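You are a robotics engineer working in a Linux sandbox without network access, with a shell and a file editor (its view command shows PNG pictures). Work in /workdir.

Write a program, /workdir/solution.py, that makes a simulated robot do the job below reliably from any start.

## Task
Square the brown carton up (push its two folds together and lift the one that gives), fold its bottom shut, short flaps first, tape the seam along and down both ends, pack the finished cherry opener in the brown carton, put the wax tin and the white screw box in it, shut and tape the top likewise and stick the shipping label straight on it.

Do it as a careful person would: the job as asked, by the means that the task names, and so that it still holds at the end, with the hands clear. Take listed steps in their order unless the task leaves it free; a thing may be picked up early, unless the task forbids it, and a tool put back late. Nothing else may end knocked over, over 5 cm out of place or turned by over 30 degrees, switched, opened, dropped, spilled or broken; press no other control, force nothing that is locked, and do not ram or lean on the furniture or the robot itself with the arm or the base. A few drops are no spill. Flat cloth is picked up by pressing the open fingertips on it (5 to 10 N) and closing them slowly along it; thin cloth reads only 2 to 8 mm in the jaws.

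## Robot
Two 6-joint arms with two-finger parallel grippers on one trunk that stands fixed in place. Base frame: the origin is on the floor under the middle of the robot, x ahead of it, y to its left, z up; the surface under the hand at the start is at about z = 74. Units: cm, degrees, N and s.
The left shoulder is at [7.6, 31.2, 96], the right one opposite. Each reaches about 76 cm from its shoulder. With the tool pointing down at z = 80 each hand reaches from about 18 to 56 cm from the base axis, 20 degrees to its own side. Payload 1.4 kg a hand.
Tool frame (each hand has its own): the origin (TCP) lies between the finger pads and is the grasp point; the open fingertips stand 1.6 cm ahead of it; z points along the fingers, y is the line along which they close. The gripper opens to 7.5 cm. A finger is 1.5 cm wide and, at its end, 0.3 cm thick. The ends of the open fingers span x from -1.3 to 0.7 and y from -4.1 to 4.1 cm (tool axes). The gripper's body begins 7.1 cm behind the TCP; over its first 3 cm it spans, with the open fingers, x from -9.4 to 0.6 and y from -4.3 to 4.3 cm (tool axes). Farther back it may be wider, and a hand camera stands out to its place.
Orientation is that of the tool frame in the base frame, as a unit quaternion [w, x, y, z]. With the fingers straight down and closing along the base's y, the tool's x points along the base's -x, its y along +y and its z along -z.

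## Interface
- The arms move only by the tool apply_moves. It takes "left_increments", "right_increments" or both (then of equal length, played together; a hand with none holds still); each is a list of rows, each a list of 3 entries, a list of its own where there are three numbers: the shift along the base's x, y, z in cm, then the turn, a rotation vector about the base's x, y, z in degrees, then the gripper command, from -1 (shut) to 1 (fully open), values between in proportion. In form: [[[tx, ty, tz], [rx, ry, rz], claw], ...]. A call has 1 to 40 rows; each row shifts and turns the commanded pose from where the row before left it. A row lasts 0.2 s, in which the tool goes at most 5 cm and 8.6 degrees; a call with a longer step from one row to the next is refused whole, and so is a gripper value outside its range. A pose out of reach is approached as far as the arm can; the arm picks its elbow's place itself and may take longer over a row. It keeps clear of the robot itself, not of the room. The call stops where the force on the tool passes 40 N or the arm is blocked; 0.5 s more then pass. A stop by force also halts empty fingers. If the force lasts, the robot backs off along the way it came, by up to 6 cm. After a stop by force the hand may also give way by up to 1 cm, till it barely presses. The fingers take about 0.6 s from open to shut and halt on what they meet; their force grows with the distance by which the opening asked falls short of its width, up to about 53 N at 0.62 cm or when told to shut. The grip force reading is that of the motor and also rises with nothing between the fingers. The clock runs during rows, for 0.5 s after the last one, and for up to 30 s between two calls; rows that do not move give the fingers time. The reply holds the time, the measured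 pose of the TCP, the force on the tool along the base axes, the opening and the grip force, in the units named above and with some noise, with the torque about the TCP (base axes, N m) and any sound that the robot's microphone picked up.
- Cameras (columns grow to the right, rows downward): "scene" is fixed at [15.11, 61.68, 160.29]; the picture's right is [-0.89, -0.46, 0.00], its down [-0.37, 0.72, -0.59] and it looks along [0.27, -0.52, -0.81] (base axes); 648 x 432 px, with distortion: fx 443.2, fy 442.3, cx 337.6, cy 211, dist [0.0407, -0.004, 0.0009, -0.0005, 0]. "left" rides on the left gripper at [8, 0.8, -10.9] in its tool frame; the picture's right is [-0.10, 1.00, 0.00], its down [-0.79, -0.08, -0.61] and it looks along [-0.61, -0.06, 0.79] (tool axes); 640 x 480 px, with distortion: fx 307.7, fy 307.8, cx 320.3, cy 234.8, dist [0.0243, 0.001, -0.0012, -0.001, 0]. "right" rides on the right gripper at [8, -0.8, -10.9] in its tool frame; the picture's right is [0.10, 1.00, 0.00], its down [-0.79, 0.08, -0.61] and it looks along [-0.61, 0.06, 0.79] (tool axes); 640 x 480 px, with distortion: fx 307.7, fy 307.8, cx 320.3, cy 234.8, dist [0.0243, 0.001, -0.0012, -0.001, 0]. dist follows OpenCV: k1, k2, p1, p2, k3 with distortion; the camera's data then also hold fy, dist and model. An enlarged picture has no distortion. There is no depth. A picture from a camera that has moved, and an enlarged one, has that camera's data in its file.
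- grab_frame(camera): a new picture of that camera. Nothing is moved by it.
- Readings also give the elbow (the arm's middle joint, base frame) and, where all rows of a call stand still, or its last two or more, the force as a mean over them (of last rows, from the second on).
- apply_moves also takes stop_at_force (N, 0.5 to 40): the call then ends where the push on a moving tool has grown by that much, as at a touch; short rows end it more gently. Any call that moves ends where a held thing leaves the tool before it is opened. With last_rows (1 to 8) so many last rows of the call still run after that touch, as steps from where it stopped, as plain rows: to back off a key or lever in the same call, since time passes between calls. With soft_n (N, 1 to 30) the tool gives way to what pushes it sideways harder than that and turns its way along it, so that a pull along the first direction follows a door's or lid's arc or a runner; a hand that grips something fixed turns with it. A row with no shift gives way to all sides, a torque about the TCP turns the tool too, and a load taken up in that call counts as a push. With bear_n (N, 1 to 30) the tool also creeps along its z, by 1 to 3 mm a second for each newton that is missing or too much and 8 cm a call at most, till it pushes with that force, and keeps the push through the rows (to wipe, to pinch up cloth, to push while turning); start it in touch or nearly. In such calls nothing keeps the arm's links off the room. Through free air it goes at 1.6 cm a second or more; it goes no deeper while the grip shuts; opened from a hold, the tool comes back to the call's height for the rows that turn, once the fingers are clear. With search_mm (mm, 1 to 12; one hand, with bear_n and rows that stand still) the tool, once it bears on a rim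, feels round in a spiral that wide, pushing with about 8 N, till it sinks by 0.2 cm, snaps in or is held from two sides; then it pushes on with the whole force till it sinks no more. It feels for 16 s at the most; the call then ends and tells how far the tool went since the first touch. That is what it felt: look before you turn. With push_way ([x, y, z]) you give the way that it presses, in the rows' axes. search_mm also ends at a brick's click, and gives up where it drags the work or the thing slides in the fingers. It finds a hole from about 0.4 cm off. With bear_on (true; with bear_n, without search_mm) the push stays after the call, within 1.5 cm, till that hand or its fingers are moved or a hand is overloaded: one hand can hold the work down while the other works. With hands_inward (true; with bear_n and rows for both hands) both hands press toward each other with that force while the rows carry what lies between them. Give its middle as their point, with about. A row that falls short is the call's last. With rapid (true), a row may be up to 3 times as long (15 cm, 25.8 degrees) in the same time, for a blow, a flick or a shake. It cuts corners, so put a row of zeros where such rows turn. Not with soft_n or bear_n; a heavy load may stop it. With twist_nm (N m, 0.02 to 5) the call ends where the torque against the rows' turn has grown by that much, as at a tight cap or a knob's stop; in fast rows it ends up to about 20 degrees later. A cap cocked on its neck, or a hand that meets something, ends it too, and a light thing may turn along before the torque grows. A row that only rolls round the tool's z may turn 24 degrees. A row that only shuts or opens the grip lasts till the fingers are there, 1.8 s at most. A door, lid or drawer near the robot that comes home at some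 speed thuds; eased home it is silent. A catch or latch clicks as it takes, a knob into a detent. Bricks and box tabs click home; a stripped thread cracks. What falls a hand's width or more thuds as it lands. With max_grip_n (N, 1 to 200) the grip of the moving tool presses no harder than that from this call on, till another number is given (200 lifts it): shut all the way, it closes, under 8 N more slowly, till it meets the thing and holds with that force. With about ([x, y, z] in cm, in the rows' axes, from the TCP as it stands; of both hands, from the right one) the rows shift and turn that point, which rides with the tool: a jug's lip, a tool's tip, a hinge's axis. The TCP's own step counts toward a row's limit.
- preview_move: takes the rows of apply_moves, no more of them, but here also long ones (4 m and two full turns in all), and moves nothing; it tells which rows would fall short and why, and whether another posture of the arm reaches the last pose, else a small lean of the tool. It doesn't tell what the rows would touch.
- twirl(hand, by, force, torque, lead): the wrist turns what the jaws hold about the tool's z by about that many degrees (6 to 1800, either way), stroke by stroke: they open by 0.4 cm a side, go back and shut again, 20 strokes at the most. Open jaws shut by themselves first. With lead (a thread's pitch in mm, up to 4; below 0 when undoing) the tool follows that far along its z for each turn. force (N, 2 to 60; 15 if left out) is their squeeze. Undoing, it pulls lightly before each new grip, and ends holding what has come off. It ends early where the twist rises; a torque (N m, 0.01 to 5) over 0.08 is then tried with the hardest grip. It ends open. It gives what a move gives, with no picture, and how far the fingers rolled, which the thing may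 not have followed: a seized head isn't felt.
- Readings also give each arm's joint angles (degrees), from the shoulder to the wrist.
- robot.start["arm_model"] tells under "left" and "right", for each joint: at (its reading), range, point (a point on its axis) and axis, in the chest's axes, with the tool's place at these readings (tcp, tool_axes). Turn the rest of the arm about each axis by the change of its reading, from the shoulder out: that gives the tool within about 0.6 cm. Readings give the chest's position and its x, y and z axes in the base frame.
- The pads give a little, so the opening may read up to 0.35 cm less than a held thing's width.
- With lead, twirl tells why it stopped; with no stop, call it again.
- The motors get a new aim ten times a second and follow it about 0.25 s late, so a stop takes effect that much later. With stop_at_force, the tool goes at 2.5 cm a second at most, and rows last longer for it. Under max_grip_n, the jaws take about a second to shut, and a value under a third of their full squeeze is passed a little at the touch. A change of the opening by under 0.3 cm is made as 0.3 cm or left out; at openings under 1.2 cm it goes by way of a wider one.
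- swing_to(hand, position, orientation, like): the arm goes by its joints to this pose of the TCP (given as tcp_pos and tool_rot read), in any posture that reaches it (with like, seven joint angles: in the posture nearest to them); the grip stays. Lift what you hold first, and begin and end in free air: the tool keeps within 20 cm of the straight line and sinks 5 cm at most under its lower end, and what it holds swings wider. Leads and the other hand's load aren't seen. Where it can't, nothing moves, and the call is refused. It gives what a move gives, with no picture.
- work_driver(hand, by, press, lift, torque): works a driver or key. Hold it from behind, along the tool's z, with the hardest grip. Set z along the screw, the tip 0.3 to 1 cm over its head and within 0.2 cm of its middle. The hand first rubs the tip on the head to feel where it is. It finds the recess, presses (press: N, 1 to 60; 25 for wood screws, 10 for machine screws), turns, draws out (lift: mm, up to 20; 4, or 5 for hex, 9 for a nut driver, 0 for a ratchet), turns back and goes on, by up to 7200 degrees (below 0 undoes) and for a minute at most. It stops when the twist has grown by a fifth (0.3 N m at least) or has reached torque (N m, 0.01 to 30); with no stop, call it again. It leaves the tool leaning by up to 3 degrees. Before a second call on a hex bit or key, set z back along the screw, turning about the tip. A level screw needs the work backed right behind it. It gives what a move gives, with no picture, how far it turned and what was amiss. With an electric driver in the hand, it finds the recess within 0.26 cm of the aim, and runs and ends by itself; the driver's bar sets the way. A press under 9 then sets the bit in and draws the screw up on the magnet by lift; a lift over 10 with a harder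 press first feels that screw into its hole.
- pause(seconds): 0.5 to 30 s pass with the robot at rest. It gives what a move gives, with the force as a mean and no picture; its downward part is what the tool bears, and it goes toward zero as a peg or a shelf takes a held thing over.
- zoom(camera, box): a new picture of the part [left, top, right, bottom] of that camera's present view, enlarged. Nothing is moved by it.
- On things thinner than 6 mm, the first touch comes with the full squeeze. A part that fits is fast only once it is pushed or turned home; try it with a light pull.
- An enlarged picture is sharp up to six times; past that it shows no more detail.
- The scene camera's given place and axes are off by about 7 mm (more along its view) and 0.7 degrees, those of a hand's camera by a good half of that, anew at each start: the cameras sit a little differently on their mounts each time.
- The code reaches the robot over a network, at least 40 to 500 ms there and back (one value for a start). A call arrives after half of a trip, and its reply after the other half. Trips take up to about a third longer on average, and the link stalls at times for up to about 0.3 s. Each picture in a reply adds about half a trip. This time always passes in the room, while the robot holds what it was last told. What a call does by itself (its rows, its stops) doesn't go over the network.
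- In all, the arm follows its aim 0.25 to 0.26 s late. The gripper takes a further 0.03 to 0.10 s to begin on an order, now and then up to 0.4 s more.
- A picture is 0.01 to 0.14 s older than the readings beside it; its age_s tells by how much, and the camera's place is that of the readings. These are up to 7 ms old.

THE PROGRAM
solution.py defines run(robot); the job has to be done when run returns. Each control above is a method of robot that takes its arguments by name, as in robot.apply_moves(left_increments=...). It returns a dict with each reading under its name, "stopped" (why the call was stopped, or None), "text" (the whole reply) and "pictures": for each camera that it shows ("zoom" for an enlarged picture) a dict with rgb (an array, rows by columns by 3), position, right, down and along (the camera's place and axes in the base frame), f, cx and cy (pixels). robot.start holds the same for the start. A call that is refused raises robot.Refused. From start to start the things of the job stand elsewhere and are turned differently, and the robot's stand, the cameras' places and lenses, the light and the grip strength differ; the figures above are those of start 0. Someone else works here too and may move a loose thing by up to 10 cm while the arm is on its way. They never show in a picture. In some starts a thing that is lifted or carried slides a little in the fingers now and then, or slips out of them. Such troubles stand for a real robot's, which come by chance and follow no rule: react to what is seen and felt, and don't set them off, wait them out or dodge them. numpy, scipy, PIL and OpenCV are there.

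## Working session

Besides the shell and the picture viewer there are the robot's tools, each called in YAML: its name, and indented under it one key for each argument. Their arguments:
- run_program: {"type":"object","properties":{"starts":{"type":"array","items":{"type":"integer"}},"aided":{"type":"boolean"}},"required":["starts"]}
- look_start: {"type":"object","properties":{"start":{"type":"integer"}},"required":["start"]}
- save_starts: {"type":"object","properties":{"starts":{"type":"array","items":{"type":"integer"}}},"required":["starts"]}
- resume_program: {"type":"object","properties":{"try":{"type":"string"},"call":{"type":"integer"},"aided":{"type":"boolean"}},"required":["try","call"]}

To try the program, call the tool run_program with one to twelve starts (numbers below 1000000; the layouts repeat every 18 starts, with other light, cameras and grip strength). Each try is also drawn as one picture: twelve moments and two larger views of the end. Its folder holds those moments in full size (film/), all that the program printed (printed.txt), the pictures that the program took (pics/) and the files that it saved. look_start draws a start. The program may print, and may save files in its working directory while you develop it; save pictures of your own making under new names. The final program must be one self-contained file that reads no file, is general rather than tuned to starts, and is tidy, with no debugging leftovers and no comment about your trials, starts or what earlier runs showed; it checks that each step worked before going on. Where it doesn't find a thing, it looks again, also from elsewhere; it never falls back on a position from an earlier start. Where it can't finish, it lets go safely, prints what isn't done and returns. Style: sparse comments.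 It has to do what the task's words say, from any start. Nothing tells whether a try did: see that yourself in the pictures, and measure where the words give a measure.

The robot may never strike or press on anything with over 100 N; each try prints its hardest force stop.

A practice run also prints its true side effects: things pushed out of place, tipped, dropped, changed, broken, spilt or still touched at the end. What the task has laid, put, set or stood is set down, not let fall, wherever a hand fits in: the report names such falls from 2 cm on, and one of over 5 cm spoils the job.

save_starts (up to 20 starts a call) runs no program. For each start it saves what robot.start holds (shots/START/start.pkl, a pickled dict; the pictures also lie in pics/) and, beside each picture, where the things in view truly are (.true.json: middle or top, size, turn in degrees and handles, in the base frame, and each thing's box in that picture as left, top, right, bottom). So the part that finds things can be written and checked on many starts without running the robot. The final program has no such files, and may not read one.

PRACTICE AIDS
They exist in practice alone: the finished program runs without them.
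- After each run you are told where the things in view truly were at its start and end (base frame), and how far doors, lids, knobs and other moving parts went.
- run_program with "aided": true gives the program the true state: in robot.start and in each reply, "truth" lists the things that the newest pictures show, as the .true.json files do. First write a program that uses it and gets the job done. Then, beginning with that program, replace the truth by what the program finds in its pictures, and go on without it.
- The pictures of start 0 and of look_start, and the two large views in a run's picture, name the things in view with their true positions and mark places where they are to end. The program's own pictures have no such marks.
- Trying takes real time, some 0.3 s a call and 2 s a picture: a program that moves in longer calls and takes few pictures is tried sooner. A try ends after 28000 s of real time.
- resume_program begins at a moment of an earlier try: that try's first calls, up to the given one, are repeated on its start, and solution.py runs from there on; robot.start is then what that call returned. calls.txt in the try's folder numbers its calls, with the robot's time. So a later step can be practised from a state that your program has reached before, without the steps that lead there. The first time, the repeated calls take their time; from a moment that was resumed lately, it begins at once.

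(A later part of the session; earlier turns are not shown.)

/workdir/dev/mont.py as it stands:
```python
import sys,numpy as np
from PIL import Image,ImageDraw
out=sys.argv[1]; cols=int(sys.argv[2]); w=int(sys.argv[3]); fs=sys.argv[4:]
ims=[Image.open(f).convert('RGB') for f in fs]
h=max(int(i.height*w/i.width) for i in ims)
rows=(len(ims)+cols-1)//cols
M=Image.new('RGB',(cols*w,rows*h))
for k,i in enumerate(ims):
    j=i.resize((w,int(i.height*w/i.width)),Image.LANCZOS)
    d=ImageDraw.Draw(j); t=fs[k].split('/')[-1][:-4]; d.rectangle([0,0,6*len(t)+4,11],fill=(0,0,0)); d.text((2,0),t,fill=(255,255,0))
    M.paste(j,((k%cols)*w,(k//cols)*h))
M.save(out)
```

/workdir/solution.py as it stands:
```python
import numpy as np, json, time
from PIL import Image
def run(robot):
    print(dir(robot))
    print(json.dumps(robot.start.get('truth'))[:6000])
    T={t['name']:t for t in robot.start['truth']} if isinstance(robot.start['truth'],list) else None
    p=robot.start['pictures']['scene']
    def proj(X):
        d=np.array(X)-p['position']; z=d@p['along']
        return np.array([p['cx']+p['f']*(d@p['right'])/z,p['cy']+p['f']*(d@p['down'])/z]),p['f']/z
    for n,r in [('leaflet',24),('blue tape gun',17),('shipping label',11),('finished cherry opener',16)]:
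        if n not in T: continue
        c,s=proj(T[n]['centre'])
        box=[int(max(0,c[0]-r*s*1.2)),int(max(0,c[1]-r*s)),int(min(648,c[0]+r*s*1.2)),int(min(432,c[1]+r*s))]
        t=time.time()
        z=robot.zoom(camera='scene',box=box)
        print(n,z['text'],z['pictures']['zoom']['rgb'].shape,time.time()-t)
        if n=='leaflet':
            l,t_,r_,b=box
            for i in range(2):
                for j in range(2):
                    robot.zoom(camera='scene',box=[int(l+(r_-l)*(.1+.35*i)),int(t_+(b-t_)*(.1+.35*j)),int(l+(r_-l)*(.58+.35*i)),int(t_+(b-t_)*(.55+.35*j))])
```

```bash
cd /workdir; cat > dev/s2.py <<'E'
import json,pickle,numpy as np
np.set_printoptions(precision=2,suppress=True,linewidth=160)
from scipy.spatial.transform import Rotation as Rot
for s in [0,18,1,19,8,26,13,31,14,32]:
    d=pickle.load(open(f'shots/{s}/start.pkl','rb'))
    T={}
    for c in ['scene','left','right']:
        for t in json.load(open(f'shots/{s}/pics/000_{c}.true.json'))['things']:
            T[t['name']]=t
    p=d['pictures']['scene']
    print(s,p['position'],p['along'],p['f'],p['cx'],p['cy'],p['dist'],d['pictures']['left']['f'],T['brown carton']['centre'],T['wax tin']['centre'],d['left_tcp_pos'])
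for s in [0,1,13]:
  d=pickle.load(open(f'shots/{s}/start.pkl','rb'))
  for h in ['left','right']:
    m=d['arm_model'][h]
    P=np.array(m['point']);A=np.array(m['axis']);tcp=np.array(m['tcp']);R=np.array(m['tool_axes']).T
    tgt=[0,0,0,90,0,90,0]
    for i in range(7):
        if i==2: continue
        r=Rot.from_rotvec(A[i]/np.linalg.norm(A[i])*np.radians(tgt[i]-m['at'][i])).as_matrix()
        P[i+1:]=(P[i+1:]-P[i])@r.T+P[i];A[i+1:]=A[i+1:]@r.T;tcp=r@(tcp-P[i])+P[i];R=r@R
    print(s,h,P[[0,1,3,4,5,6]].round(2).tolist(),A[[0,1,3,4,5,6]].round(3).tolist(),tcp,R.round(3).tolist())
print([ (round(pickle.load(open(f'shots/{s}/start.pkl','rb'))['pictures']['left']['f'])) for s in range(36)])
E
python3 dev/s2.py
```

```text
0 [ 15.11  61.68 160.29] [ 0.27 -0.52 -0.81] 443.2 337.6 211.0 [ 0.04 -0.    0.   -0.    0.  ] 307.7 [45.0, -1.6, 74.2] [67.5, 18.0, 75.1] [25.55, 47.35, 98.32]
18 [ 22.44  54.51 168.94] [ 0.23 -0.53 -0.82] 576.9 337.6 211.0 [ 0.04 -0.    0.   -0.    0.  ] 307.7 [45.0, -1.6, 74.2] [67.5, 18.0, 75.1] [25.6, 47.44, 99.97]
1 [ -4.7   82.93 125.75] [ 0.39 -0.82 -0.42] 594.7 337.6 211.0 [ 0.04 -0.    0.   -0.    0.  ] 307.7 [29.4, 4.8, 74.2] [47.8, 42.0, 75.1] [27.76, 28.28, 102.25]
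19 [-32.76 106.18 209.44] [ 0.38 -0.58 -0.72] 594.7 337.6 211.0 [ 0.04 -0.    0.   -0.    0.  ] 307.7 [29.4, 4.8, 74.2] [47.8, 42.0, 75.1] [30.77, 24.87, 98.32]
8 [  2.76   0.82 148.6 ] [ 0.54  0.06 -0.84] 239.3 337.6 211.0 [ 0.04 -0.    0.   -0.    0.  ] 307.7 [31.0, 2.0, 74.2] [57.7, 39.3, 75.1] [27.4, 58.02, 95.76]
26 [-10.34  82.08 119.06] [ 0.49 -0.79 -0.36] 585.7 337.6 211.0 [ 0.04 -0.    0.   -0.    0.  ] 307.7 [31.0, 2.0, 74.2] [57.7, 39.3, 75.1] [36.5, 26.12, 95.68]
13 [ 19.15  -0.93 182.97] [ 0.22 -0.01 -0.97] 470.6 337.6 211.0 [ 0.04 -0.    0.   -0.    0.  ] 307.7 [39.5, -2.8, 74.2] [59.0, 30.3, 75.1] [35.79, 17.01, 95.67]
31 [-24.96  95.51 134.8 ] [ 0.48 -0.79 -0.39] 594.7 337.6 211.0 [ 0.04 -0.    0.   -0.    0.  ] 307.7 [39.5, -2.8, 74.2] [59.0, 30.3, 75.1] [35.6, 17.32, 95.61]
14 [-39.58 158.02 226.23] [ 0.35 -0.69 -0.63] 594.7 337.6 211.0 [ 0.04 -0.    0.   -0.    0.  ] 307.7 [35.8, 0.5, 74.2] [60.0, 28.8, 75.1] [24.21, 48.44, 99.38]
32 [ -9.94  73.08 112.48] [ 0.54 -0.8  -0.27] 594.7 337.6 211.0 [ 0.04 -0.    0.   -0.    0.  ] 307.7 [35.8, 0.5, 74.2] [60.0, 28.8, 75.1] [33.76, 20.57, 95.66]
0 left [[6.0, 30.0, -4.09], [8.0, 30.0, 0.0], [8.0, 30.0, 26.4], [32.5, 30.0, 32.41], [39.9, 30.0, 36.35], [43.43, 30.0, 32.4]] [[0.0, 0.0, -1.0], [-0.0, 1.0, 0.0], [-0.0, 1.0, 0.0], [-0.0, 1.0, 0.0], [-0.0, -0.0, 1.0], [-1.0, 0.0, -0.0]] [56.53 30.   28.  ] [[0.0, 0.0, 1.0], [-0.0, 1.0, -0.0], [-1.0, 0.0, 0.0]]
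0 right [[6.0, -30.0, -4.09], [8.01, -30.0, 0.0], [8.0, -30.0, 26.4], [32.5, -30.0, 32.4], [39.9, -30.0, 36.34], [43.43, -30.0, 32.4]] [[0.0, 0.0, 1.0], [-0.0, 1.0, 0.0], [-0.0, 1.0, 0.0], [-0.0, 1.0, -0.0], [0.0, -0.0, -1.0], [1.0, 0.0, 0.0]] [ 56.53 -29.99  28.  ] [[0.0, -0.0, 1.0], [-0.0, 1.0, 0.0], [-1.0, -0.0, 0.0]]
1 left [[6.0, 30.0, -4.09], [7.99, 30.0, 0.0], [8.0, 29.99, 26.4], [32.5, 29.99, 32.4], [39.91, 30.0, 36.36], [43.43, 30.0, 32.4]] [[0.0, 0.0, -1.0], [0.0, 1.0, 0.0], [0.0, 1.0, 0.0], [0.0, 1.0, 0.0], [-0.0, 0.0, 1.0], [-1.0, 0.0, -0.0]] [56.53 30.   28.01] [[0.0, 0.0, 1.0], [0.0, 1.0, -0.0], [-1.0, -0.0, 0.0]]
1 right [[6.0, -30.0, -4.09], [8.0, -29.99, -0.0], [8.0, -30.0, 26.4], [32.51, -30.0, 32.4], [39.91, -30.0, 36.35], [43.44, -30.0, 32.4]] [[0.0, 0.0, 1.0], [0.0, 1.0, 0.0], [0.0, 1.0, 0.0], [0.0, 1.0, 0.0], [-0.0, -0.0, -1.0], [1.0, 0.0, -0.0]] [ 56.54 -30.    28.  ] [[0.0, -0.0, 1.0], [0.0, 1.0, 0.0], [-1.0, -0.0, -0.0]]
13 left [[6.0, 30.0, -4.09], [8.0, 30.0, -0.0], [8.0, 30.0, 26.4], [32.5, 29.99, 32.4], [39.9, 30.0, 36.35], [43.43, 30.0, 32.41]] [[0.0, 0.0, -1.0], [0.0, 1.0, 0.0], [0.0, 1.0, 0.0], [0.0, 1.0, 0.0], [-0.0, 0.0, 1.0], [-1.0, 0.0, -0.0]] [56.53 30.   28.  ] [[0.0, 0.0, 1.0], [0.0, 1.0, -0.0], [-1.0, 0.0, 0.0]]
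13 right [[6.0, -30.0, -4.09], [8.0, -29.99, 0.0], [8.0, -30.0, 26.41], [32.5, -30.0, 32.4], [39.89, -30.0, 36.35], [43.43, -30.0, 32.4]] [[0.0, 0.0, 1.0], [-0.0, 1.0, 0.0], [-0.0, 1.0, -0.0], [-0.0, 1.0, -0.0], [0.0, 0.0, -1.0], [1.0, -0.0, 0.0]] [ 56.53 -30.    28.01] [[0.0, 0.0, 1.0], [0.0, 1.0, -0.0], [-1.0, 0.0, 0.0]]
[308, 308, 308, 308, 308, 308, 308, 308, 308, 308, 308, 308, 308, 308, 308, 308, 308, 308, 308, 308, 308, 308, 308, 308, 308, 308, 308, 308, 308, 308, 308, 308, 308, 308, 308, 308]
```

```bash
cd /workdir; cat > dev/kin.py <<'E'
import numpy as np
from scipy.spatial.transform import Rotation as Rot

SIDE = {"left": 1.0, "right": -1.0}
R_HOME = np.array([[0.0, 0, 1], [0, 1, 0], [-1, 0, 0]])
DOWN = np.diag([-1.0, 1, -1])
Q_LO = np.array([-148.0, -88, 2, -88, -88, -118])
Q_HI = np.array([148.0, 118, 175, 88, 88, 118])
EX, EY, EZ = np.eye(3)


def vec(*a):
    return np.array(a, float)


def unit(v):
    return np.asarray(v, float) / np.linalg.norm(v)


def rot(axis, deg):
    return Rot.from_rotvec(unit(axis) * np.radians(deg)).as_matrix()


def rx(a):
    c, s = np.cos(np.radians(a)), np.sin(np.radians(a))
    return np.array([[1, 0, 0], [0, c, -s], [0, s, c]])


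def ry(a):
    c, s = np.cos(np.radians(a)), np.sin(np.radians(a))
    return np.array([[c, 0, s], [0, 1, 0], [-s, 0, c]])


def rz(a):
    c, s = np.cos(np.radians(a)), np.sin(np.radians(a))
    return np.array([[c, -s, 0], [s, c, 0], [0, 0, 1]])


def rotvec(R):
    return np.degrees(Rot.from_matrix(R).as_rotvec())


def turn(v):
    return Rot.from_rotvec(np.radians(v)).as_matrix()


def axes(z, x=None, y=None):
    z = unit(z)
    if x is None:
        x = np.cross(y, z)
    x = unit(x - z * np.dot(x, z))
    return np.column_stack([x, np.cross(z, x), z])


def chain(hand, q):
    """Points on the six joint axes, the axes, and the tool's pose."""
    R1 = rz(q[0])
    R2 = R1 @ ry(q[1])
    R3 = R2 @ ry(q[2] - 90)
    R4 = R3 @ ry(q[3])
    R5 = R4 @ rz(q[4])
    R = R5 @ rx(q[5]) @ R_HOME
    p1 = vec(6, 30 * SIDE[hand], 96)
    p2 = p1 + 2 * R1[:, 0]
    p3 = p2 + 26.4 * R2[:, 2]
    p4 = p3 + R3 @ vec(24.5, 0, 6)
    p5 = p4 + 7.4 * R4[:, 0]
    tcp = p5 + R @ vec(4.4, 0, 16.63)
    ax = np.array([EZ, R1[:, 1], R1[:, 1], R1[:, 1], R4[:, 2], R5[:, 0]])
    return np.array([p1, p2, p3, p4, p5, p5]), ax, tcp, R


def solve_arm(hand, p, R):
    """Joint angles for a tool pose and their margin to the limits (below 0: out of reach)."""
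    w = p - R @ vec(4.4, 0, 16.63) - vec(6, 30 * SIDE[hand], 96)
    q1 = np.degrees(np.arctan2(w[1], w[0]))
    M = rz(-q1) @ R @ R_HOME.T
    q5 = np.degrees(np.arcsin(np.clip(M[1, 0], -1, 1)))
    pitch = np.degrees(np.arctan2(-M[2, 0], M[0, 0]))
    q6 = np.degrees(np.arctan2(-M[1, 2], M[1, 1]))
    r = np.hypot(w[0], w[1]) - 2 - 7.4 * np.cos(np.radians(pitch))
    h = w[2] + 7.4 * np.sin(np.radians(pitch))
    a, b, d = 26.4, np.hypot(24.5, 6), np.hypot(r, h)
    inner = np.degrees(np.arccos(np.clip((a * a + b * b - d * d) / (2 * a * b), -1, 1)))
    lift = np.degrees(np.arccos(np.clip((a * a + d * d - b * b) / (2 * a * d), -1, 1)))
    q2 = np.degrees(np.arctan2(r, h)) - lift
    q3 = 180 - inner + np.degrees(np.arctan2(6, 24.5))
    q = vec(q1, q2, q3, pitch - q2 - q3 + 90, q5, q6)
    return q, min((q - Q_LO).min(), (Q_HI - q).min(), (a + b - d) * 6)
E
cat > dev/exp0.py <<'E'
import time, json, pickle
np.set_printoptions(precision=2,suppress=True,linewidth=170)
def quat(q): return Rot.from_quat([q[1],q[2],q[3],q[0]]).as_matrix()
def run(robot):
    def show(r,h='right'):
        print(r['t'],r[h+'_tcp_pos'],rotvec(quat(r[h+'_tool_rot'])@DOWN.T),r[h+'_force'],r['stopped'],list(r['pictures']), 'truth' in r and len(r['truth']), round(time.time()-t0,1))
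    t0=time.time()
    show(robot.start)
    r=robot.apply_moves(right_increments=[[[0,-2,0],[0,0,0],1]]*10); show(r); print(r['text']); print(r.keys())
    for i in range(3):
        r=robot.apply_moves(right_increments=[[[0,0,0],[0,0,0],1]]*2); show(r)
    print(r['text'])
    for d in [[0,0,-1],[0,0,1],[1,0,0],[-1,0,0],[0,-1,0],[0,1,0]]:
        r=robot.apply_moves(right_increments=[[d,[0,0,0],1]]*8); show(r)
    for i in range(6):
        r=robot.apply_moves(right_increments=[[[0,0,-0.2],[0,0,0],1]]); show(r)
    for i in range(6):
        r=robot.apply_moves(right_increments=[[[0,0,0.2],[0,0,0],1]]); show(r)
    for i in range(4):
        r=robot.apply_moves(right_increments=[[[0,-0.2,0],[0,0,0],1]]); show(r)
    r=robot.apply_moves(right_increments=[[[0,0,0],[0,0,0],1]]*40); show(r)
    r=robot.preview_move(right_increments=[[[40,0,0],[0,0,0],1]]); print(r)
    r=robot.grab_frame(camera='right'); print(r.keys(),r['text'],time.time()-t0)
    r=robot.pause(seconds=0.5); print(r.keys(),r['text'],time.time()-t0)
E
cat dev/kin.py dev/exp0.py > solution.py
```

```text
(no output)
```

run_program:
  starts: [13]
  aided: true

```text
start 13: the program ran to its end; ended at 47 s after 30 calls; force stops 0; side effects: none; picture: runs/005_start13/film.png
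truly, at the start (base frame, cm): brown carton middle [39.5, -2.8, 74.2], turned -90.0 degrees; finished cherry opener middle [39.0, 24.0, 76.0], turned 180.0 degrees; brown carton inside top [34.0, -2.8, 82.6], turned -90.0 degrees; wax tin middle [59.0, 30.3, 75.1], turned 144.0 degrees; white screw box middle [58.9, 0.7, 75.0], turned -70.0 degrees; shipping label middle [64.5, -44.0, 81.5], turned -90.0 degrees; brown carton back wall middle [39.5, -19.2, 75.1], turned to 178.0 degrees (shut 90.0, open 0.0); brown carton back bottom flap middle [29.2, -19.2, 75.1], turned to 0.0 degrees (shut 90.0, open 0.0); brown carton left wall middle [39.5, 4.0, 74.9], turned to 2.0 degrees (shut 90.0, open 0.0); brown carton left bottom flap middle [29.6, 4.0, 74.9], turned to 0.0 degrees (shut 90.0, open 0.0); brown carton back top flap middle [49.8, -19.2, 75.1], turned to 0.0 degrees (shut 90.0, open 0.0); brown carton front bottom flap middle [29.2, -2.8, 74.2], turned to 0.0 degrees (shut 90.0, open 0.0); brown carton left top flap middle [49.4, 4.0, 74.9], turned to 0.0 degrees (shut 90.0, open 0.0); brown carton front top flap middle [49.8, -2.8, 74.2], turned to 0.0 degrees (shut 90.0, open 0.0); blue tape gun middle [40.4, -47.6, 76.9], turned 10.0 degrees; leaflet middle [72.9, -12.0, 87.3], turned -90.0 degrees
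truly, at the end (base frame, cm): brown carton middle [39.5, -2.8, 74.2], turned -90.0 degrees; finished cherry opener middle [39.0, 24.0, 76.0], turned 180.0 degrees; brown carton inside top [34.0, -2.8, 82.6], turned -90.0 degrees; wax tin middle [59.0, 30.3, 75.1], turned 144.0 degrees; white screw box middle [58.9, 0.7, 75.0], turned -70.0 degrees; shipping label middle [64.5, -44.0, 81.5], turned -90.0 degrees; blue tape gun middle [40.4, -47.6, 76.9], turned 10.0 degrees; brown carton left wall middle [39.5, 4.0, 74.9], turned to 2.0 degrees (shut 90.0, open 0.0); brown carton left bottom flap middle [29.6, 4.0, 74.9], turned to 0.0 degrees (shut 90.0, open 0.0); brown carton right wall middle [39.5, -26.0, 74.5], turned to 2.0 degrees (shut 90.0, open 0.0); brown carton right bottom flap middle [29.6, -26.0, 74.5], turned to -0.0 degrees (shut 90.0, open 0.0); brown carton left top flap middle [49.4, 4.0, 74.9], turned to 0.0 degrees (shut 90.0, open 0.0); brown carton right top flap middle [49.4, -26.0, 74.5], turned to -0.0 degrees (shut 90.0, open 0.0); brown carton back wall middle [39.5, -19.2, 75.1], turned to 178.0 degrees (shut 90.0, open 0.0); brown carton back bottom flap middle [29.2, -19.2, 75.1], turned to 0.0 degrees (shut 90.0, open 0.0); brown carton front bottom flap middle [29.2, -2.8, 74.2], turned to 0.0 degrees (shut 90.0, open 0.0)
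truly, parts that move: brown carton back wall turns from 90 (shut) to 0 (open) degrees: 178 at the start, 178 to 178 on the way, 178 at the end; brown carton back bottom flap turns from 90 (shut) to 0 (open) degrees: 0 at the start, 0 to 0 on the way, 0 at the end; brown carton left wall turns from 90 (shut) to 0 (open) degrees: 2 at the start, 2 to 2 on the way, 2 at the end; brown carton left bottom flap turns from 90 (shut) to 0 (open) degrees: 0 at the start, 0 to 0 on the way, 0 at the end; brown carton back top flap turns from 90 (shut) to 0 (open) degrees: 0 at the start, 0 to 0 on the way, 0 at the end; brown carton front bottom flap turns from 90 (shut) to 0 (open) degrees: 0 at the start, 0 to 0 on the way, 0 at the end; brown carton left top flap turns from 90 (shut) to 0 (open) degrees: 0 at the start, 0 to 0 on the way, 0 at the end; brown carton front top flap turns from 90 (shut) to 0 (open) degrees: 0 at the start, 0 to 0 on the way, 0 at the end
0, 74.9], 'now': 0.0, 'shut_open': [90.0, 0.0]}, {'name': 'brown carton back wall', 'centre': [39.5, -19.2, 75.1], 'moves': 'turns', 'axis': [-1.0, 0.0, 0.0], 'pivot': [39.5, -34.2, 74.9], 'now': 178.0, 'shut_open': [90.0, 0.0]}, {'name': 'brown carton back bottom flap', 'centre': [29.2, -19.2, 75.1], 'handles': [[25.9, -24.1, 75.1]], 'moves': 'turns', 'axis': [0.0, -1.0, 0.0], 'pivot': [33.4, -19.2, 75.1], 'now': 0.0, 'shut_open': [90.0, 0.0]}, {'name': 'brown carton front bottom flap', 'centre': [29.2, -2.8, 74.2], 'handles': [[25.9, 2.1, 74.2]], 'moves': 'turns', 'axis': [0.0, 1.0, 0.0], 'pivot': [33.4, -2.8, 74.2], 'now': 0.0, 'shut_open': [90.0, 0.0]}, {'name': 'brown carton front top flap', 'centre': [49.8, -2.8, 74.2], 'handles': [[53.1, -2.8, 74.2]], 'moves': 'turns', 'axis': [0.0, -1.0, 0.0], 'pivot': [45.6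, -2.8, 74.2], 'now': 0.0, 'shut_open': [90.0, 0.0]}, {'name': 'brown carton back top flap', 'centre': [49.8, -19.2, 75.1], 'handles': [[53.1, -19.2, 75.1]], 'moves': 'turns', 'axis': [0.0, 1.0, 0.0], 'pivot': [45.6, -19.2, 75.1], 'now': 0.0, 'shut_open': [90.0, 0.0]}, {'name': 'label feeder', 'centre': [67.1, -44.0, 77.7], 'size': [12.0, 11.8, 7.5], 'yaw': -90.0, 'tilt': 0, 'foot_top_z': [74.0, 81.5]}], 'pictures': {}}
dict_keys(['stopped', 'text', 'taken', 'truth', 'pictures']) taken 24.79921865463257
dict_keys(['stopped', 'text', 't', 'left_tcp_pos', 'left_tool_rot', 'left_force', 'left_mean force', 'left_torque', 'left_opening', 'left_grip_force', 'left_joint angles', 'left_elbow', 'right_tcp_pos', 'right_tool_rot', 'right_force', 'right_mean force', 'right_torque', 'right_opening', 'right_grip_force', 'right_joint angles', 'right_elbow', 'chest position', 'chest axes', 'truth', 'pictures']) t: 46.9
left_tcp_pos: [35.79, 17.03, 95.66]
left_tool_rot: [0.003, -0.001, 1.0, 0.004]
left_force: [-0.4, -0.1, 0.2]
left_mean force: [0.03, 0.13, 0.03]
left_torque: [-0.01, 0.03, -0.01]
left_opening: 7.5
left_grip_force: 0.1
left_joint angles: [20.9, 20.6, 0.0, 85.4, 73.9, 90.4, 21.0]
left_elbow: [16.59, 25.99, 120.71]
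right_tcp_pos: [34.89, -39.43, 95.6]
right_tool_rot: [0.002, 0.002, 1.0, -0.003]
right_force: [-0.6, 0.7, 0.9]
right_mean force: [-0.86, 0.34, -0.62]
right_torque: [-0.03, -0.02, 0.01]
right_opening: 7.5
right_grip_force: 0.1
right_joint angles: [-15.7, 16.1, 0.0, 91.5, 72.1, 90.3, -15.5]
right_elbow: [15.0, -32.5, 121.4]
chest position: [-0.0, 0.02, 96.01]
chest axes: [[1.0, 0.0, 0.0], [0.0, 1.0, 0.0], [0.0, 0.0, 1.0]] 25.38236117362976
```

```bash
cd /workdir; cat $(ls -d runs/* | tail -1)/printed.txt | cut -c1-700
```

```text
0.0 [34.82, -18.62, 95.59] [ 0.23  0.   -0.11] [0.3, -0.1, 0.3] None ['scene', 'right', 'left'] 16 0.0
2.7 [34.73, -38.75, 95.64] [-0.46  0.11 -0.11] [0.6, 0.5, -0.6] None [] 16 1.6
t: 2.7
left_tcp_pos: [35.8, 17.03, 95.67]
left_tool_rot: [0.002, -0.001, 1.0, 0.003]
left_force: [-0.4, -0.2, -0.6]
left_torque: [0.01, -0.02, 0.04]
left_opening: 7.5
left_grip_force: 0.1
left_joint angles: [20.9, 20.6, 0.0, 85.4, 73.9, 90.4, 21.0]
left_elbow: [16.59, 25.99, 120.71]
right_tcp_pos: [34.73, -38.75, 95.64]
right_tool_rot: [-0.001, 0.001, 1.0, -0.004]
right_force: [0.6, 0.5, -0.6]
right_torque: [-0.05, -0.03, -0.03]
right_opening: 7.5
right_grip_force: 0.1
right_joint angles: [-14.6, 15.6, 0.0, 92.2, 72.2, 90.5, -14.5]
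right_elbow: [14.79, -32.31, 121.42]
right joints allow a turn about the tool's z of: [140.0, -100.0]
chest position: [-0.0, 0.02, 96.01]
chest axes: [[1.0, 0.0, 0.0], [0.0, 1.0, 0.0], [0.0, 0.0, 1.0]]
dict_keys(['stopped', 'text', 't', 'left_tcp_pos', 'left_tool_rot', 'left_force', 'left_torque', 'left_opening', 'left_grip_force', 'left_joint angles', 'left_elbow', 'right_tcp_pos', 'right_tool_rot', 'right_force', 'right_torque', 'right_opening', 'right_grip_force', 'right_joint angles', 'right_elbow', "right joints allow a turn about the tool's z of", 'chest position', 'chest axes', 'truth', 'pictures'])
3.9 [34.8, -38.72, 95.62] [-0.46 -0.11 -0.11] [-1.5, 0.6, -0.3] None [] 16 2.3
5.0 [34.81, -38.72, 95.63] [-0.46 -0.11 -0.11] [-1.4, -0.1, -0.3] None [] 16 2.9
6.2 [34.81, -38.72, 95.63] [-0.46 -0.11 -0.11] [-1.1, -0.3, -0.1] None [] 16 4.0
t: 6.2
left_tcp_pos: [35.8, 17.03, 95.67]
left_tool_rot: [0.002, -0.001, 1.0, 0.003]
left_force: [0.5, -0.1, -0.1]
left_mean force: [0.18, -0.16, 0.22]
left_torque: [0.03, 0.0, 0.02]
left_opening: 7.5
left_grip_force: 0.2
left_joint angles: [20.9, 20.6, 0.0, 85.4, 73.9, 90.4, 21.0]
left_elbow: [16.59, 25.99, 120.71]
right_tcp_pos: [34.81, -38.72, 95.63]
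right_tool_rot: [0.001, 0.001, 1.0, -0.004]
right_force: [-1.1, -0.3, -0.1]
right_mean force: [-0.56, 0.62, -0.27]
right_torque: [-0.02, -0.01, 0.0]
right_opening: 7.5
right_grip_force: 0.0
right_joint angles: [-14.5, 15.6, 0.0, 92.2, 72.0, 90.5, -14.4]
right_elbow: [14.79, -32.31, 121.42]
right joints allow a turn about the tool's z of: [140.0, -100.0]
chest position: [-0.0, 0.02, 96.01]
chest axes: [[1.0, 0.0, 0.0], [0.0, 1.0, 0.0], [0.0, 0.0, 1.0]]
8.6 [34.91, -38.8, 87.89] [-0.46  0.    0.  ] [1.5, 0.1, 0.0] None [] 16 5.3
11.0 [34.75, -38.67, 95.33] [-0.34  0.46  0.11] [-3.0, 0.2, -2.3] None [] 16 6.4
13.4 [42.81, -38.89, 95.76] [-0.46 -0.23  0.  ] [-4.0, 0.6, -1.3] None [] 16 7.8
15.7 [34.76, -38.76, 95.54] [-0.34  0.46 -0.11] [4.6, -0.8, 1.2] None [] 16 8.9
18.1 [34.84, -46.77, 95.83] [-0.69  0.11 -0.11] [-3.3, 2.3, -2.8] None [] 16 9.9
20.5 [34.72, -38.85, 95.5] [-0.23  0.46  0.  ] [1.7, 0.2, 0.6] None [] 16 11.3
21.5 [34.74, -38.84, 95.35] [-0.23  0.46  0.  ] [1.0, -1.4, 0.3] None [] 16 11.7
22.5 [34.72, -38.81, 95.18] [-0.23  0.46  0.  ] [1.4, -1.1, 0.7] None [] 16 12.2
23.4 [34.71, -38.85, 94.99] [-0.23  0.46  0.  ] [1.2, -0.9, 0.9] None [] 16 12.7
24.4 [34.71, -38.76, 94.82] [-0.23  0.46  0.  ] [0.2, -1.5, 0.6] None [] 16 13.4
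25.4 [34.74, -38.84, 94.72] [-0.34  0.34 -0.11] [0.2, -0.5, 0.2] None [] 16 13.9
26.4 [34.72, -38.78, 94.49] [-0.34  0.34  0.  ] [1.4, -0.1, 0.5] None [] 16 14.3
27.4 [34.74, -38.78, 94.53] [-0.34  0.34  0.  ] [-0.1, 0.0, -0.3] None [] 16 14.8
28.3 [34.75, -38.8, 94.64] [-0.34  0.34  0.  ] [-0.9, 0.2, -1.2] None [] 16 15.3
29.3 [34.72, -38.87, 94.81] [-0.34  0.34 -0.11] [-1.3, 0.5, -1.6] None [] 16 15.9
30.3 [34.77, -38.81, 94.92] [-0.34  0.34  0.  ] [-1.0, -0.2, -0.3] None [] 16 16.7
31.3 [34.77, -38.79, 95.04] [-0.34  0.34  0.  ] [-0.4, 0.4, -0.3] None [] 16 17.3
32.2 [34.79, -38.77, 95.34] [-0.23  0.34  0.  ] [-1.4, 0.9, -0.9] None [] 16 17.8
33.2 [34.83, -38.94, 95.41] [-0.34  0.23 -0.11] [0.2, 0.0, -1.0] None [] 16 18.3
34.2 [34.88, -39.07, 95.43] [-0.34  0.11 -0.11] [-1.8, 1.1, -1.5] None [] 16 18.7
35.2 [34.87, -39.24, 95.54] [-0.46  0.   -0.23] [-1.3, 0.4, -0.3] None [] 16 19.2
36.1 [34.87, -39.42, 95.59] [-0.46 -0.11 -0.23] [-2.0, 0.8, -0.1] None [] 16 19.9
44.9 [34.89, -39.43, 95.6] [-0.34 -0.23 -0.23] [-0.2, -0.6, -0.1] None [] 16 23.4
{'stopped': None, 'text': 'right hand would fall short: row 1 (row 1: joint 4 at its end (1 is at the shoulder); short by 28.8 cm and 0.0 degrees; no clear posture reaches the last pose from here)', 'right hand would fall short': 'row 1 (row 1: joint 4 at its end (1 is at the shoulder); short by 28.8 cm and 0.0 degrees; no clear posture reaches the last pose from here)', 'truth': [{'name': 'brown carton', 'centre': [39.5, -2.8, 74.2], 'size': [30.0, 12.1, 0.4], 'yaw': -90.0, 'tilt': 0, 'foot_top_z': [74.0, 74.3]}, {'name': 'finished cherry opener', 'centre': [39.0, 24.0, 76.0], 'size': [28.0, 14.6, 4.1], 'yaw': 180.0, 'tilt': 0, 'foot_top_z': [74.0, 78.1], 'handles': [[35.5, 24.0, 77.2]]}, {
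dict_keys(['stopped', 'text', 'taken', 'truth', 'pictures']) taken 24.79921865463257
dict_keys(['stopped', 'text', 't', 'left_tcp_pos', 'left_tool_rot', 'left_force', 'left_mean force', 'left_torque', 'left_opening', 'left_grip_force', 'left_joint angles', 'left_elbow', 'right_tcp_pos', 'right_tool_rot', 'right_force', 'right_mean force', 'right_torque', 'right_opening', 'right_grip_force', 'right_joint angles', 'right_elbow', 'chest position', 'chest axes', 'truth', 'pictures']) t: 46.9
left_tcp_pos: [35.79, 17.03, 95.66]
left_tool_rot: [0.003, -0.001, 1.0, 0.004]
left_force: [-0.4, -0.1, 0.2]
left_mean force: [0.03, 0.13, 0.03]
left_torque: [-0.01, 0.03, -0.01]
left_opening: 7.5
left_grip_force: 0.1
left_joint angles: [20.9, 20.6, 0.0, 85.4, 73.9, 90.4, 21.0]
left_elbow: [16.59, 25.99, 120.71]
right_tcp_pos: [34.89, -39.43, 95.6]
right_tool_rot: [0.002, 0.002, 1.0, -0.003]
right_force: [-0.6, 0.7, 0.9]
right_mean force: [-0.86, 0.34, -0.62]
right_torque: [-0.03, -0.02, 0.01]
right_opening: 7.5
right_grip_force: 0.1
right_joint angles: [-15.7, 16.1, 0.0, 91.5, 72.1, 90.3, -15.5]
right_elbow: [15.0, -32.5, 121.4]
chest position: [-0.0, 0.02, 96.01]
chest axes: [[1.0, 0.0, 0.0], [0.0, 1.0, 0.0], [0.0, 0.0, 1.0]] 25.38236117362976
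```

```bash
cd /workdir; cat > dev/mot.py <<'E'


def quat(q):
    return Rot.from_quat([q[1], q[2], q[3], q[0]]).as_matrix()


class Arm:
    def __init__(self, name, reply):
        self.name = name
        self.read(reply)
        self.cp, self.cR, self.claw = self.p.copy(), self.R.copy(), 1.0

    def read(self, reply):
        n = self.name
        self.p = np.array(reply[n + "_tcp_pos"], float)
        self.R = quat(reply[n + "_tool_rot"])
        self.force = np.array(reply.get(n + "_mean force", reply[n + "_force"]), float)
        self.torque = np.array(reply[n + "_torque"], float)
        self.opening = reply[n + "_opening"]
        self.q = solve_arm(n, self.p, self.R)[0]


class Bot:
    def __init__(self, robot):
        self.robot = robot
        self.calls = 0
        first = robot.start
        if 'left_tcp_pos' not in first:
            first = robot.pause(seconds=0.5); self.calls += 1
        self.last = first
        self.L, self.R = Arm("left", first), Arm("right", first)
        self.arms = {"left": self.L, "right": self.R}

    def take(self, reply):
        self.last = reply
        self.calls += 1
        for a in self.arms.values():
            a.read(reply)

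    def move(self, left=None, right=None, step=3.0, spin=7.0, **opts):
        """Follow lists of (position, orientation[, claw]) with one hand or both in step."""
        paths = {n: p for n, p in (("left", left), ("right", right)) if p}
        now = {n: (self.arms[n].cp, self.arms[n].cR, self.arms[n].claw) for n in paths}
        poses = {n: [now[n]] for n in paths}
        for k in range(max(map(len, paths.values()))):
            goal, count = {}, 1
            for n, path in paths.items():
                w = path[min(k, len(path) - 1)]
                goal[n] = (np.asarray(w[0], float), w[1], w[2] if len(w) > 2 else now[n][2])
                count = max(count, np.linalg.norm(goal[n][0] - now[n][0]) / step,
                            np.linalg.norm(rotvec(goal[n][1] @ now[n][1].T)) / spin)
            count = int(np.ceil(count - 1e-6))
            for n in paths:
                (p0, R0, _), (p1, R1, c) = now[n], goal[n]
                v = rotvec(R1 @ R0.T)
                poses[n] += [(p0 + (p1 - p0) * i / count, turn(v * i / count) @ R0, c) for i in range(1, count + 1)]
            now = goal
        return self.play(poses, **opts)

    def play(self, poses, **opts):
        total = len(next(iter(poses.values()))) - 1
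        for s in range(0, total, 40):
            e = min(s + 40, total)
            rows = {n + "_increments": [[(b[0] - a[0]).tolist(), rotvec(b[1] @ a[1].T).tolist(), float(b[2])]
                                        for a, b in zip(P[s:e], P[s + 1:e + 1])] for n, P in poses.items()}
            reply = self.robot.apply_moves(**rows, **opts)
            self.take(reply)
            for n, P in poses.items():
                a = self.arms[n]
                a.cp, a.cR, a.claw = P[e]
                if reply["stopped"] or "bear_n" in opts or "soft_n" in opts:
                    a.cp, a.cR = a.p.copy(), a.R.copy()
            self.log(reply, poses)
            if reply["stopped"]:
                return reply["stopped"]
        return None

    def log(self, reply, poses):
        pass
E
cat > dev/dbg.py <<'E'

import time, json, pickle, os
from PIL import Image
np.set_printoptions(precision=1,suppress=True,linewidth=200)
KNOWN=('t','stopped','text','truth','pictures','chest position','chest axes')
def TR(b): return {t['name'].replace('brown carton ','').replace('brown ',''):t for t in b.last.get('truth',[])}
def cstate(b):
    T=TR(b); s=''
    if 'carton' in T: c=T['carton']; s+=f"C{c['centre']} y{c['yaw']} t{c['tilt']} "
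    for n in ['left wall','left bottom flap','right bottom flap','front bottom flap','back bottom flap','left top flap','right top flap','front top flap','back top flap']:
        if n in T: s+=''.join(w[0] for w in n.split()[:2])+f"={T[n]['now']:.0f} "
    return s
LOG=[]
def _log(self,reply,poses):
    s=f"#{self.calls+BASE} t{reply['t']:.0f} "
    for n in poses:
        a=self.arms[n]
        s+=f"{n[0].upper()}{a.p} e{a.p-a.cp} r{np.linalg.norm(rotvec(a.R@a.cR.T)):.1f} F{a.force.round(0)} o{a.opening} "
    ex={k:v for k,v in reply.items() if k not in KNOWN and not k.startswith(('left_','right_')) and 'joints allow' not in k}
    print(' '.join(s.split()).replace('[ ','['),'|',cstate(self),reply['stopped'] or '',ex or '',flush=True)
    LOG.append((self.calls+BASE,{n:(a.cp,a.cR,a.claw) for n,a in self.arms.items()},{k:v for k,v in reply.items() if k!='pictures'}))
    pickle.dump(LOG,open('log.pkl','wb'))
Bot.log=_log
BASE=0
def shot(b,name,cam='scene',at=None,r=30):
    if at is None:
        rep=b.robot.grab_frame(camera=cam); p=rep['pictures'][cam]
    else:
        if cam=='scene':
            if not hasattr(b,'scam'): b.scam=b.robot.start['pictures'].get('scene')
            if b.scam is None: b.scam=b.robot.grab_frame(camera=cam)['pictures'][cam]; b.calls+=1
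            c=b.scam
        else:
            c=b.robot.grab_frame(camera=cam)['pictures'][cam]; b.calls+=1
        H,W=c['rgb'].shape[:2]
        d=np.array(at)-c['position']; z=d@c['along']
        u,v,s=c['cx']+c['f']*(d@c['right'])/z,c['cy']+c['f']*(d@c['down'])/z,c['f']/z*r
        rep=b.robot.zoom(camera=cam,box=[int(max(0,u-s)),int(max(0,v-s*H/W)),int(min(W,u+s)),int(min(H,v+s*H/W))]); p=rep['pictures']['zoom']
    b.calls+=1
    if 'truth' in rep: b.last=dict(b.last,truth=rep['truth'])
    nm=f"s{b.calls+BASE:03d}_{name}"
    Image.fromarray(p['rgb']).save(nm+'.png')
    pickle.dump(dict({k:v for k,v in p.items() if k!='rgb'},truth=rep.get('truth'),cam=cam,arms={n:(a.p,a.R,a.opening) for n,a in b.arms.items()}),open(nm+'.pkl','wb'))
    return p
RESUME=None
def boot(robot):
    global BASE
    b=Bot(robot)
    if RESUME:
        BASE=RESUME[0]
        for n,(p,R,c) in RESUME[1].items():
            a=b.arms[n]; a.cp,a.cR,a.claw=np.array(p),np.array(R),c
    return b
E
cat > dev/mk.py <<'E'
"""mk.py exp.py [run call] : builds solution.py for an experiment (optionally for a resume)"""
import sys,pickle,glob
src=''.join(open(f'/workdir/dev/{f}').read() for f in ['kin.py','mot.py','dbg.py'])
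files=[a for a in sys.argv[1:] if a.endswith('.py')]; rest=[a for a in sys.argv[1:] if not a.endswith('.py')]
if rest:
    run=glob.glob(f'/workdir/runs/{int(rest[0]):03d}_*')[0]; call=int(rest[1])
    L=pickle.load(open(glob.glob(run+'/**/log.pkl',recursive=True)[0],'rb'))
    e=[x for x in L if x[0]<=call][-1]
    src+='\nRESUME='+repr((call,{n:(p.tolist(),R.tolist(),c) for n,(p,R,c) in e[1].items()}))+'\n'
for f in files: src+=open('/workdir/dev/'+f).read()
open('/workdir/solution.py','w').write(src)
E
cat > dev/exp1.py <<'E'
def look_pose(hand,target,dist,az,el):
    # camera looks at target from azimuth az (direction of view), elevation el below horizontal
    al=rz(az)@vec(np.cos(np.radians(el)),0,-np.sin(np.radians(el)))
    R=rz(az)@ry(el+20)@R_HOME
    cam=np.array(target)-al*dist
    return cam-R@vec(8,0.8*SIDE[hand],-10.9),R
def run(robot):
    b=boot(robot)
    T=TR(b); g=np.array(T['blue tape gun']['centre'])
    head=g+rz(10)@vec(11,0,0)
    for k,(t,d,az,el) in enumerate([(g,32,0,80),(head,22,0,88),(head,19,-60,55),(head,19,-85,45),(head,19,60,55),(g-vec(6,2,0),22,-60,65),(g-vec(6,2,0),22,60,65)]):
        p,R=look_pose('right',t,d,az,el)
        q,m=solve_arm('right',p,R); print(k,p,q,m)
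        if m<0: continue
        b.move(right=[(b.R.cp+vec(0,0,3),b.R.cR),(p+vec(0,0,3),R),(p,R)])
        shot(b,'gun','right',t,9 if k else 17)
        if k==0: shot(b,'gun','right')
    b.move(right=[(b.R.cp+vec(0,0,6),b.R.cR),(vec(35,0,92),DOWN)])
    shot(b,'gun','scene',g,22);shot(b,'gun','scene',head,10)
    print(TR(b)['blue tape gun'],list(TR(b)))
    # the gripper from the side
    p,R=look_pose('left',vec(38,0,98),26,-90,5)
    print(solve_arm('left',p,R))
    b.move(left=[(vec(38,25,98),DOWN),(vec(38,22,98),rz(-90)@ry(60)@R_HOME),(p,R)])
    shot(b,'grip','left')
    b.move(right=[(vec(35,0,92),DOWN,-1)]*4)
    shot(b,'grip','left',vec(38,0,96),10)
    b.move(right=[(vec(38,-3,92),rz(90)@DOWN,-1)])
    shot(b,'grip','left',vec(38,-2,96),10)
    b.move(right=[(vec(38,-3,92),rz(90)@DOWN,1)]*4)
    shot(b,'grip','left',vec(38,-2,96),12)
E
python3 dev/mk.py exp1.py
```

```text
(no output)
```

run_program:
  starts: [15]
  aided: true

```text
start 15: the program crashed; ended at 28 s after 18 calls; force stops 0; side effects: none; picture: runs/006_start15/film.png
truly, at the start (base frame, cm): brown carton middle [42.2, 10.0, 74.2], turned -89.0 degrees; finished cherry opener middle [44.9, 41.8, 76.0], turned 179.0 degrees; brown carton inside top [36.7, 9.9, 82.6], turned -89.0 degrees; wax tin middle [69.3, 33.3, 75.1], turned 88.0 degrees; white screw box middle [73.8, 41.4, 75.0], turned -51.0 degrees; shipping label middle [69.2, -32.8, 81.5], turned -74.0 degrees; brown carton back bottom flap middle [32.2, -6.6, 75.1], turned to 0.0 degrees (shut 90.0, open 0.0); brown carton left bottom flap middle [32.3, 16.6, 74.9], turned to 0.0 degrees (shut 90.0, open 0.0); brown carton back wall middle [42.4, -6.5, 75.1], turned to 178.0 degrees (shut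 90.0, open 0.0); brown carton left wall middle [42.1, 16.7, 74.9], turned to 2.0 degrees (shut 90.0, open 0.0); brown carton front bottom flap middle [31.9, 9.8, 74.2], turned to 0.0 degrees (shut 90.0, open 0.0); brown carton left top flap middle [52.0, 16.9, 74.9], turned to 0.0 degrees (shut 90.0, open 0.0); brown carton back top flap middle [52.7, -6.4, 75.1], turned to 0.0 degrees (shut 90.0, open 0.0); brown carton front top flap middle [52.5, 10.1, 74.2], turned to 0.0 degrees (shut 90.0, open 0.0); blue tape gun middle [45.4, -32.6, 76.9], turned 10.0 degrees
truly, at the end (base frame, cm): brown carton middle [42.2, 10.0, 74.2], turned -89.0 degrees; finished cherry opener middle [44.9, 41.8, 76.0], turned 179.0 degrees; brown carton inside top [36.7, 9.9, 82.6], turned -89.0 degrees; wax tin middle [69.3, 33.3, 75.1], turned 88.0 degrees; white screw box middle [73.8, 41.4, 75.0], turned -51.0 degrees; shipping label middle [69.2, -32.8, 81.5], turned -74.0 degrees; brown carton back bottom flap middle [32.2, -6.6, 75.1], turned to 0.0 degrees (shut 90.0, open 0.0); brown carton back wall middle [42.4, -6.5, 75.1], turned to 178.0 degrees (shut 90.0, open 0.0); brown carton front bottom flap middle [31.9, 9.8, 74.2], turned to 0.0 degrees (shut 90.0, open 0.0); brown carton left bottom flap middle [32.3, 16.6, 74.9], turned to 0.0 degrees (shut 90.0, open 0.0); brown carton left wall middle [42.1, 16.7, 74.9], turned to 2.0 degrees (shut 90.0, open 0.0); brown carton back top flap middle [52.7, -6.4, 75.1], turned to 0.0 degrees (shut 90.0, open 0.0); brown carton front top flap middle [52.5, 10.1, 74.2], turned to 0.0 degrees (shut 90.0, open 0.0); brown carton left top flap middle [52.0, 16.9, 74.9], turned to 0.0 degrees (shut 90.0, open 0.0); leaflet middle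 [70.9, 0.6, 87.3], turned -89.0 degrees; blue tape gun middle [45.4, -32.6, 76.9], turned 10.0 degrees
truly, parts that move: brown carton back bottom flap turns from 90 (shut) to 0 (open) degrees: 0 at the start, 0 to 0 on the way, 0 at the end; brown carton left bottom flap turns from 90 (shut) to 0 (open) degrees: 0 at the start, 0 to 0 on the way, 0 at the end; brown carton back wall turns from 90 (shut) to 0 (open) degrees: 178 at the start, 178 to 178 on the way, 178 at the end; brown carton left wall turns from 90 (shut) to 0 (open) degrees: 2 at the start, 2 to 2 on the way, 2 at the end; brown carton front bottom flap turns from 90 (shut) to 0 (open) degrees: 0 at the start, 0 to 0 on the way, 0 at the end; brown carton left top flap turns from 90 (shut) to 0 (open) degrees: 0 at the start, 0 to 0 on the way, 0 at the end; brown carton back top flap turns from 90 (shut) to 0 (open) degrees: 0 at the start, 0 to 0 on the way, 0 at the end; brown carton front top flap turns from 90 (shut) to 0 (open) degrees: 0 at the start, 0 to 0 on the way, 0 at the end
0 [ 45.8 -31.8  96.3] [ -2.2  63.4  13.8 112.8  -0.4  -2.2] -24.804127074990788
1 [ 59.7 -29.9  86. ] [  0.1  79.7  13.8 104.6   0.    0.1] -76.41078293976904
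2 [ 56.8 -30.   84. ] [  0.1  58.7  47.8  65.9 -13.   59.2] 13.563611560344256
#1 t4 R[56.7 -29.9 84.3] e[-0. 0.1 0.3] r0.5 F[-5. 0. -0.] o7.5 | C[42.2, 10.0, 74.2] y-89.0 t0 lw=2 lb=0 fb=0 bb=0 lt=0 bt=0   
3 [ 56.9 -29.   83.8] [  4.5  63.   40.3  76.5 -25.   89.4] 8.250726043091163
#4 t6 R[56.6 -29.1 83.9] e[-0.3 -0.1 0.1] r0.4 F[-8. -2. -1.] o7.5 | C[42.2, 10.0, 74.2] y-89.0 t0 lw=2 lb=0 fb=0 bb=0 lt=0 bt=0   
4 [ 55.4 -30.6  84. ] [ -0.7  53.9  56.7  61.9  13.1 -59.9] 21.45433251781759
#7 t12 R[55.5 -30.5 84.5] e[0.1 0.1 0.5] r0.4 F[1. -0. 1.] o7.5 | C[42.2, 10.0, 74.2] y-89.0 t0 lw=2 lb=0 fb=0 bb=0 lt=0 bt=0   
5 [ 39.9 -33.9  86.7] [-10.3  22.5 103.1  51.2  -3.8  49.6] 36.8072442795857
#10 t18 R[40.1 -33.7 87.1] e[0.2 0.2 0.5] r0.4 F[-3. 1. 0.] o7.5 | C[42.2, 10.0, 74.2] y-89.0 t0 lw=2 lb=0 fb=0 bb=0 lt=0 rt=-0 bt=0   
6 [ 38.5 -34.5  86.7] [ -3.3  18.9 108.   50.8   4.5 -63.3] 37.234171301943746
#13 t23 R[38.6 -34.5 87.3] e[0.1 0. 0.6] r0.8 F[-1. -0. 2.] o7.5 | C[42.2, 10.0, 74.2] y-89.0 t0 lw=2 lb=0 fb=0 bb=0 lt=0 rt=-0 bt=0   
#16 t27 R[34.9 0. 91.9] e[-0.1 0. -0.1] r0.3 F[-5. -5. -2.] o7.5 | C[42.2, 10.0, 74.2] y-89.0 t0 lw=2 lb=0 rb=-0 fb=0 bb=0 rt=-0 ft=0 bt=0   
Traceback (most recent call last):
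  File "solution.py", line 241, in run
    print(TR(b)['blue tape gun'],list(TR(b)))
          ~~~~~^^^^^^^^^^^^^^^^^
KeyError: 'blue tape gun'
```

```bash
cd /workdir; R=$(ls -d runs/* | tail -1); ls $R; cut -c1-130 $R/printed.txt; python3 dev/mont.py dev/m.png 4 480 $(find $R -name 's0*.png' | sort)
```

```text
calls.txt
film
film.png
log.pkl
pics
printed.txt
s003_gun.pkl
s003_gun.png
s006_gun.pkl
s006_gun.png
s009_gun.pkl
s009_gun.png
s012_gun.pkl
s012_gun.png
s015_gun.pkl
s015_gun.png
s017_gun.pkl
s017_gun.png
s018_gun.pkl
s018_gun.png
solution.py
0 [ 45.8 -31.8  96.3] [ -2.2  63.4  13.8 112.8  -0.4  -2.2] -24.804127074990788
1 [ 59.7 -29.9  86. ] [  0.1  79.7  13.8 104.6   0.    0.1] -76.41078293976904
2 [ 56.8 -30.   84. ] [  0.1  58.7  47.8  65.9 -13.   59.2] 13.563611560344256
#1 t4 R[56.7 -29.9 84.3] e[-0. 0.1 0.3] r0.5 F[-5. 0. -0.] o7.5 | C[42.2, 10.0, 74.2] y-89.0 t0 lw=2 lb=0 fb=0 bb=0 lt=0 bt=0   
3 [ 56.9 -29.   83.8] [  4.5  63.   40.3  76.5 -25.   89.4] 8.250726043091163
#4 t6 R[56.6 -29.1 83.9] e[-0.3 -0.1 0.1] r0.4 F[-8. -2. -1.] o7.5 | C[42.2, 10.0, 74.2] y-89.0 t0 lw=2 lb=0 fb=0 bb=0 lt=0 bt=0  
4 [ 55.4 -30.6  84. ] [ -0.7  53.9  56.7  61.9  13.1 -59.9] 21.45433251781759
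#7 t12 R[55.5 -30.5 84.5] e[0.1 0.1 0.5] r0.4 F[1. -0. 1.] o7.5 | C[42.2, 10.0, 74.2] y-89.0 t0 lw=2 lb=0 fb=0 bb=0 lt=0 bt=0   
5 [ 39.9 -33.9  86.7] [-10.3  22.5 103.1  51.2  -3.8  49.6] 36.8072442795857
#10 t18 R[40.1 -33.7 87.1] e[0.2 0.2 0.5] r0.4 F[-3. 1. 0.] o7.5 | C[42.2, 10.0, 74.2] y-89.0 t0 lw=2 lb=0 fb=0 bb=0 lt=0 rt=-0 bt
6 [ 38.5 -34.5  86.7] [ -3.3  18.9 108.   50.8   4.5 -63.3] 37.234171301943746
#13 t23 R[38.6 -34.5 87.3] e[0.1 0. 0.6] r0.8 F[-1. -0. 2.] o7.5 | C[42.2, 10.0, 74.2] y-89.0 t0 lw=2 lb=0 fb=0 bb=0 lt=0 rt=-0 bt
#16 t27 R[34.9 0. 91.9] e[-0.1 0. -0.1] r0.3 F[-5. -5. -2.] o7.5 | C[42.2, 10.0, 74.2] y-89.0 t0 lw=2 lb=0 rb=-0 fb=0 bb=0 rt=-0 f
Traceback (most recent call last):
  File "solution.py", line 241, in run
    print(TR(b)['blue tape gun'],list(TR(b)))
          ~~~~~^^^^^^^^^^^^^^^^^
KeyError: 'blue tape gun'
```

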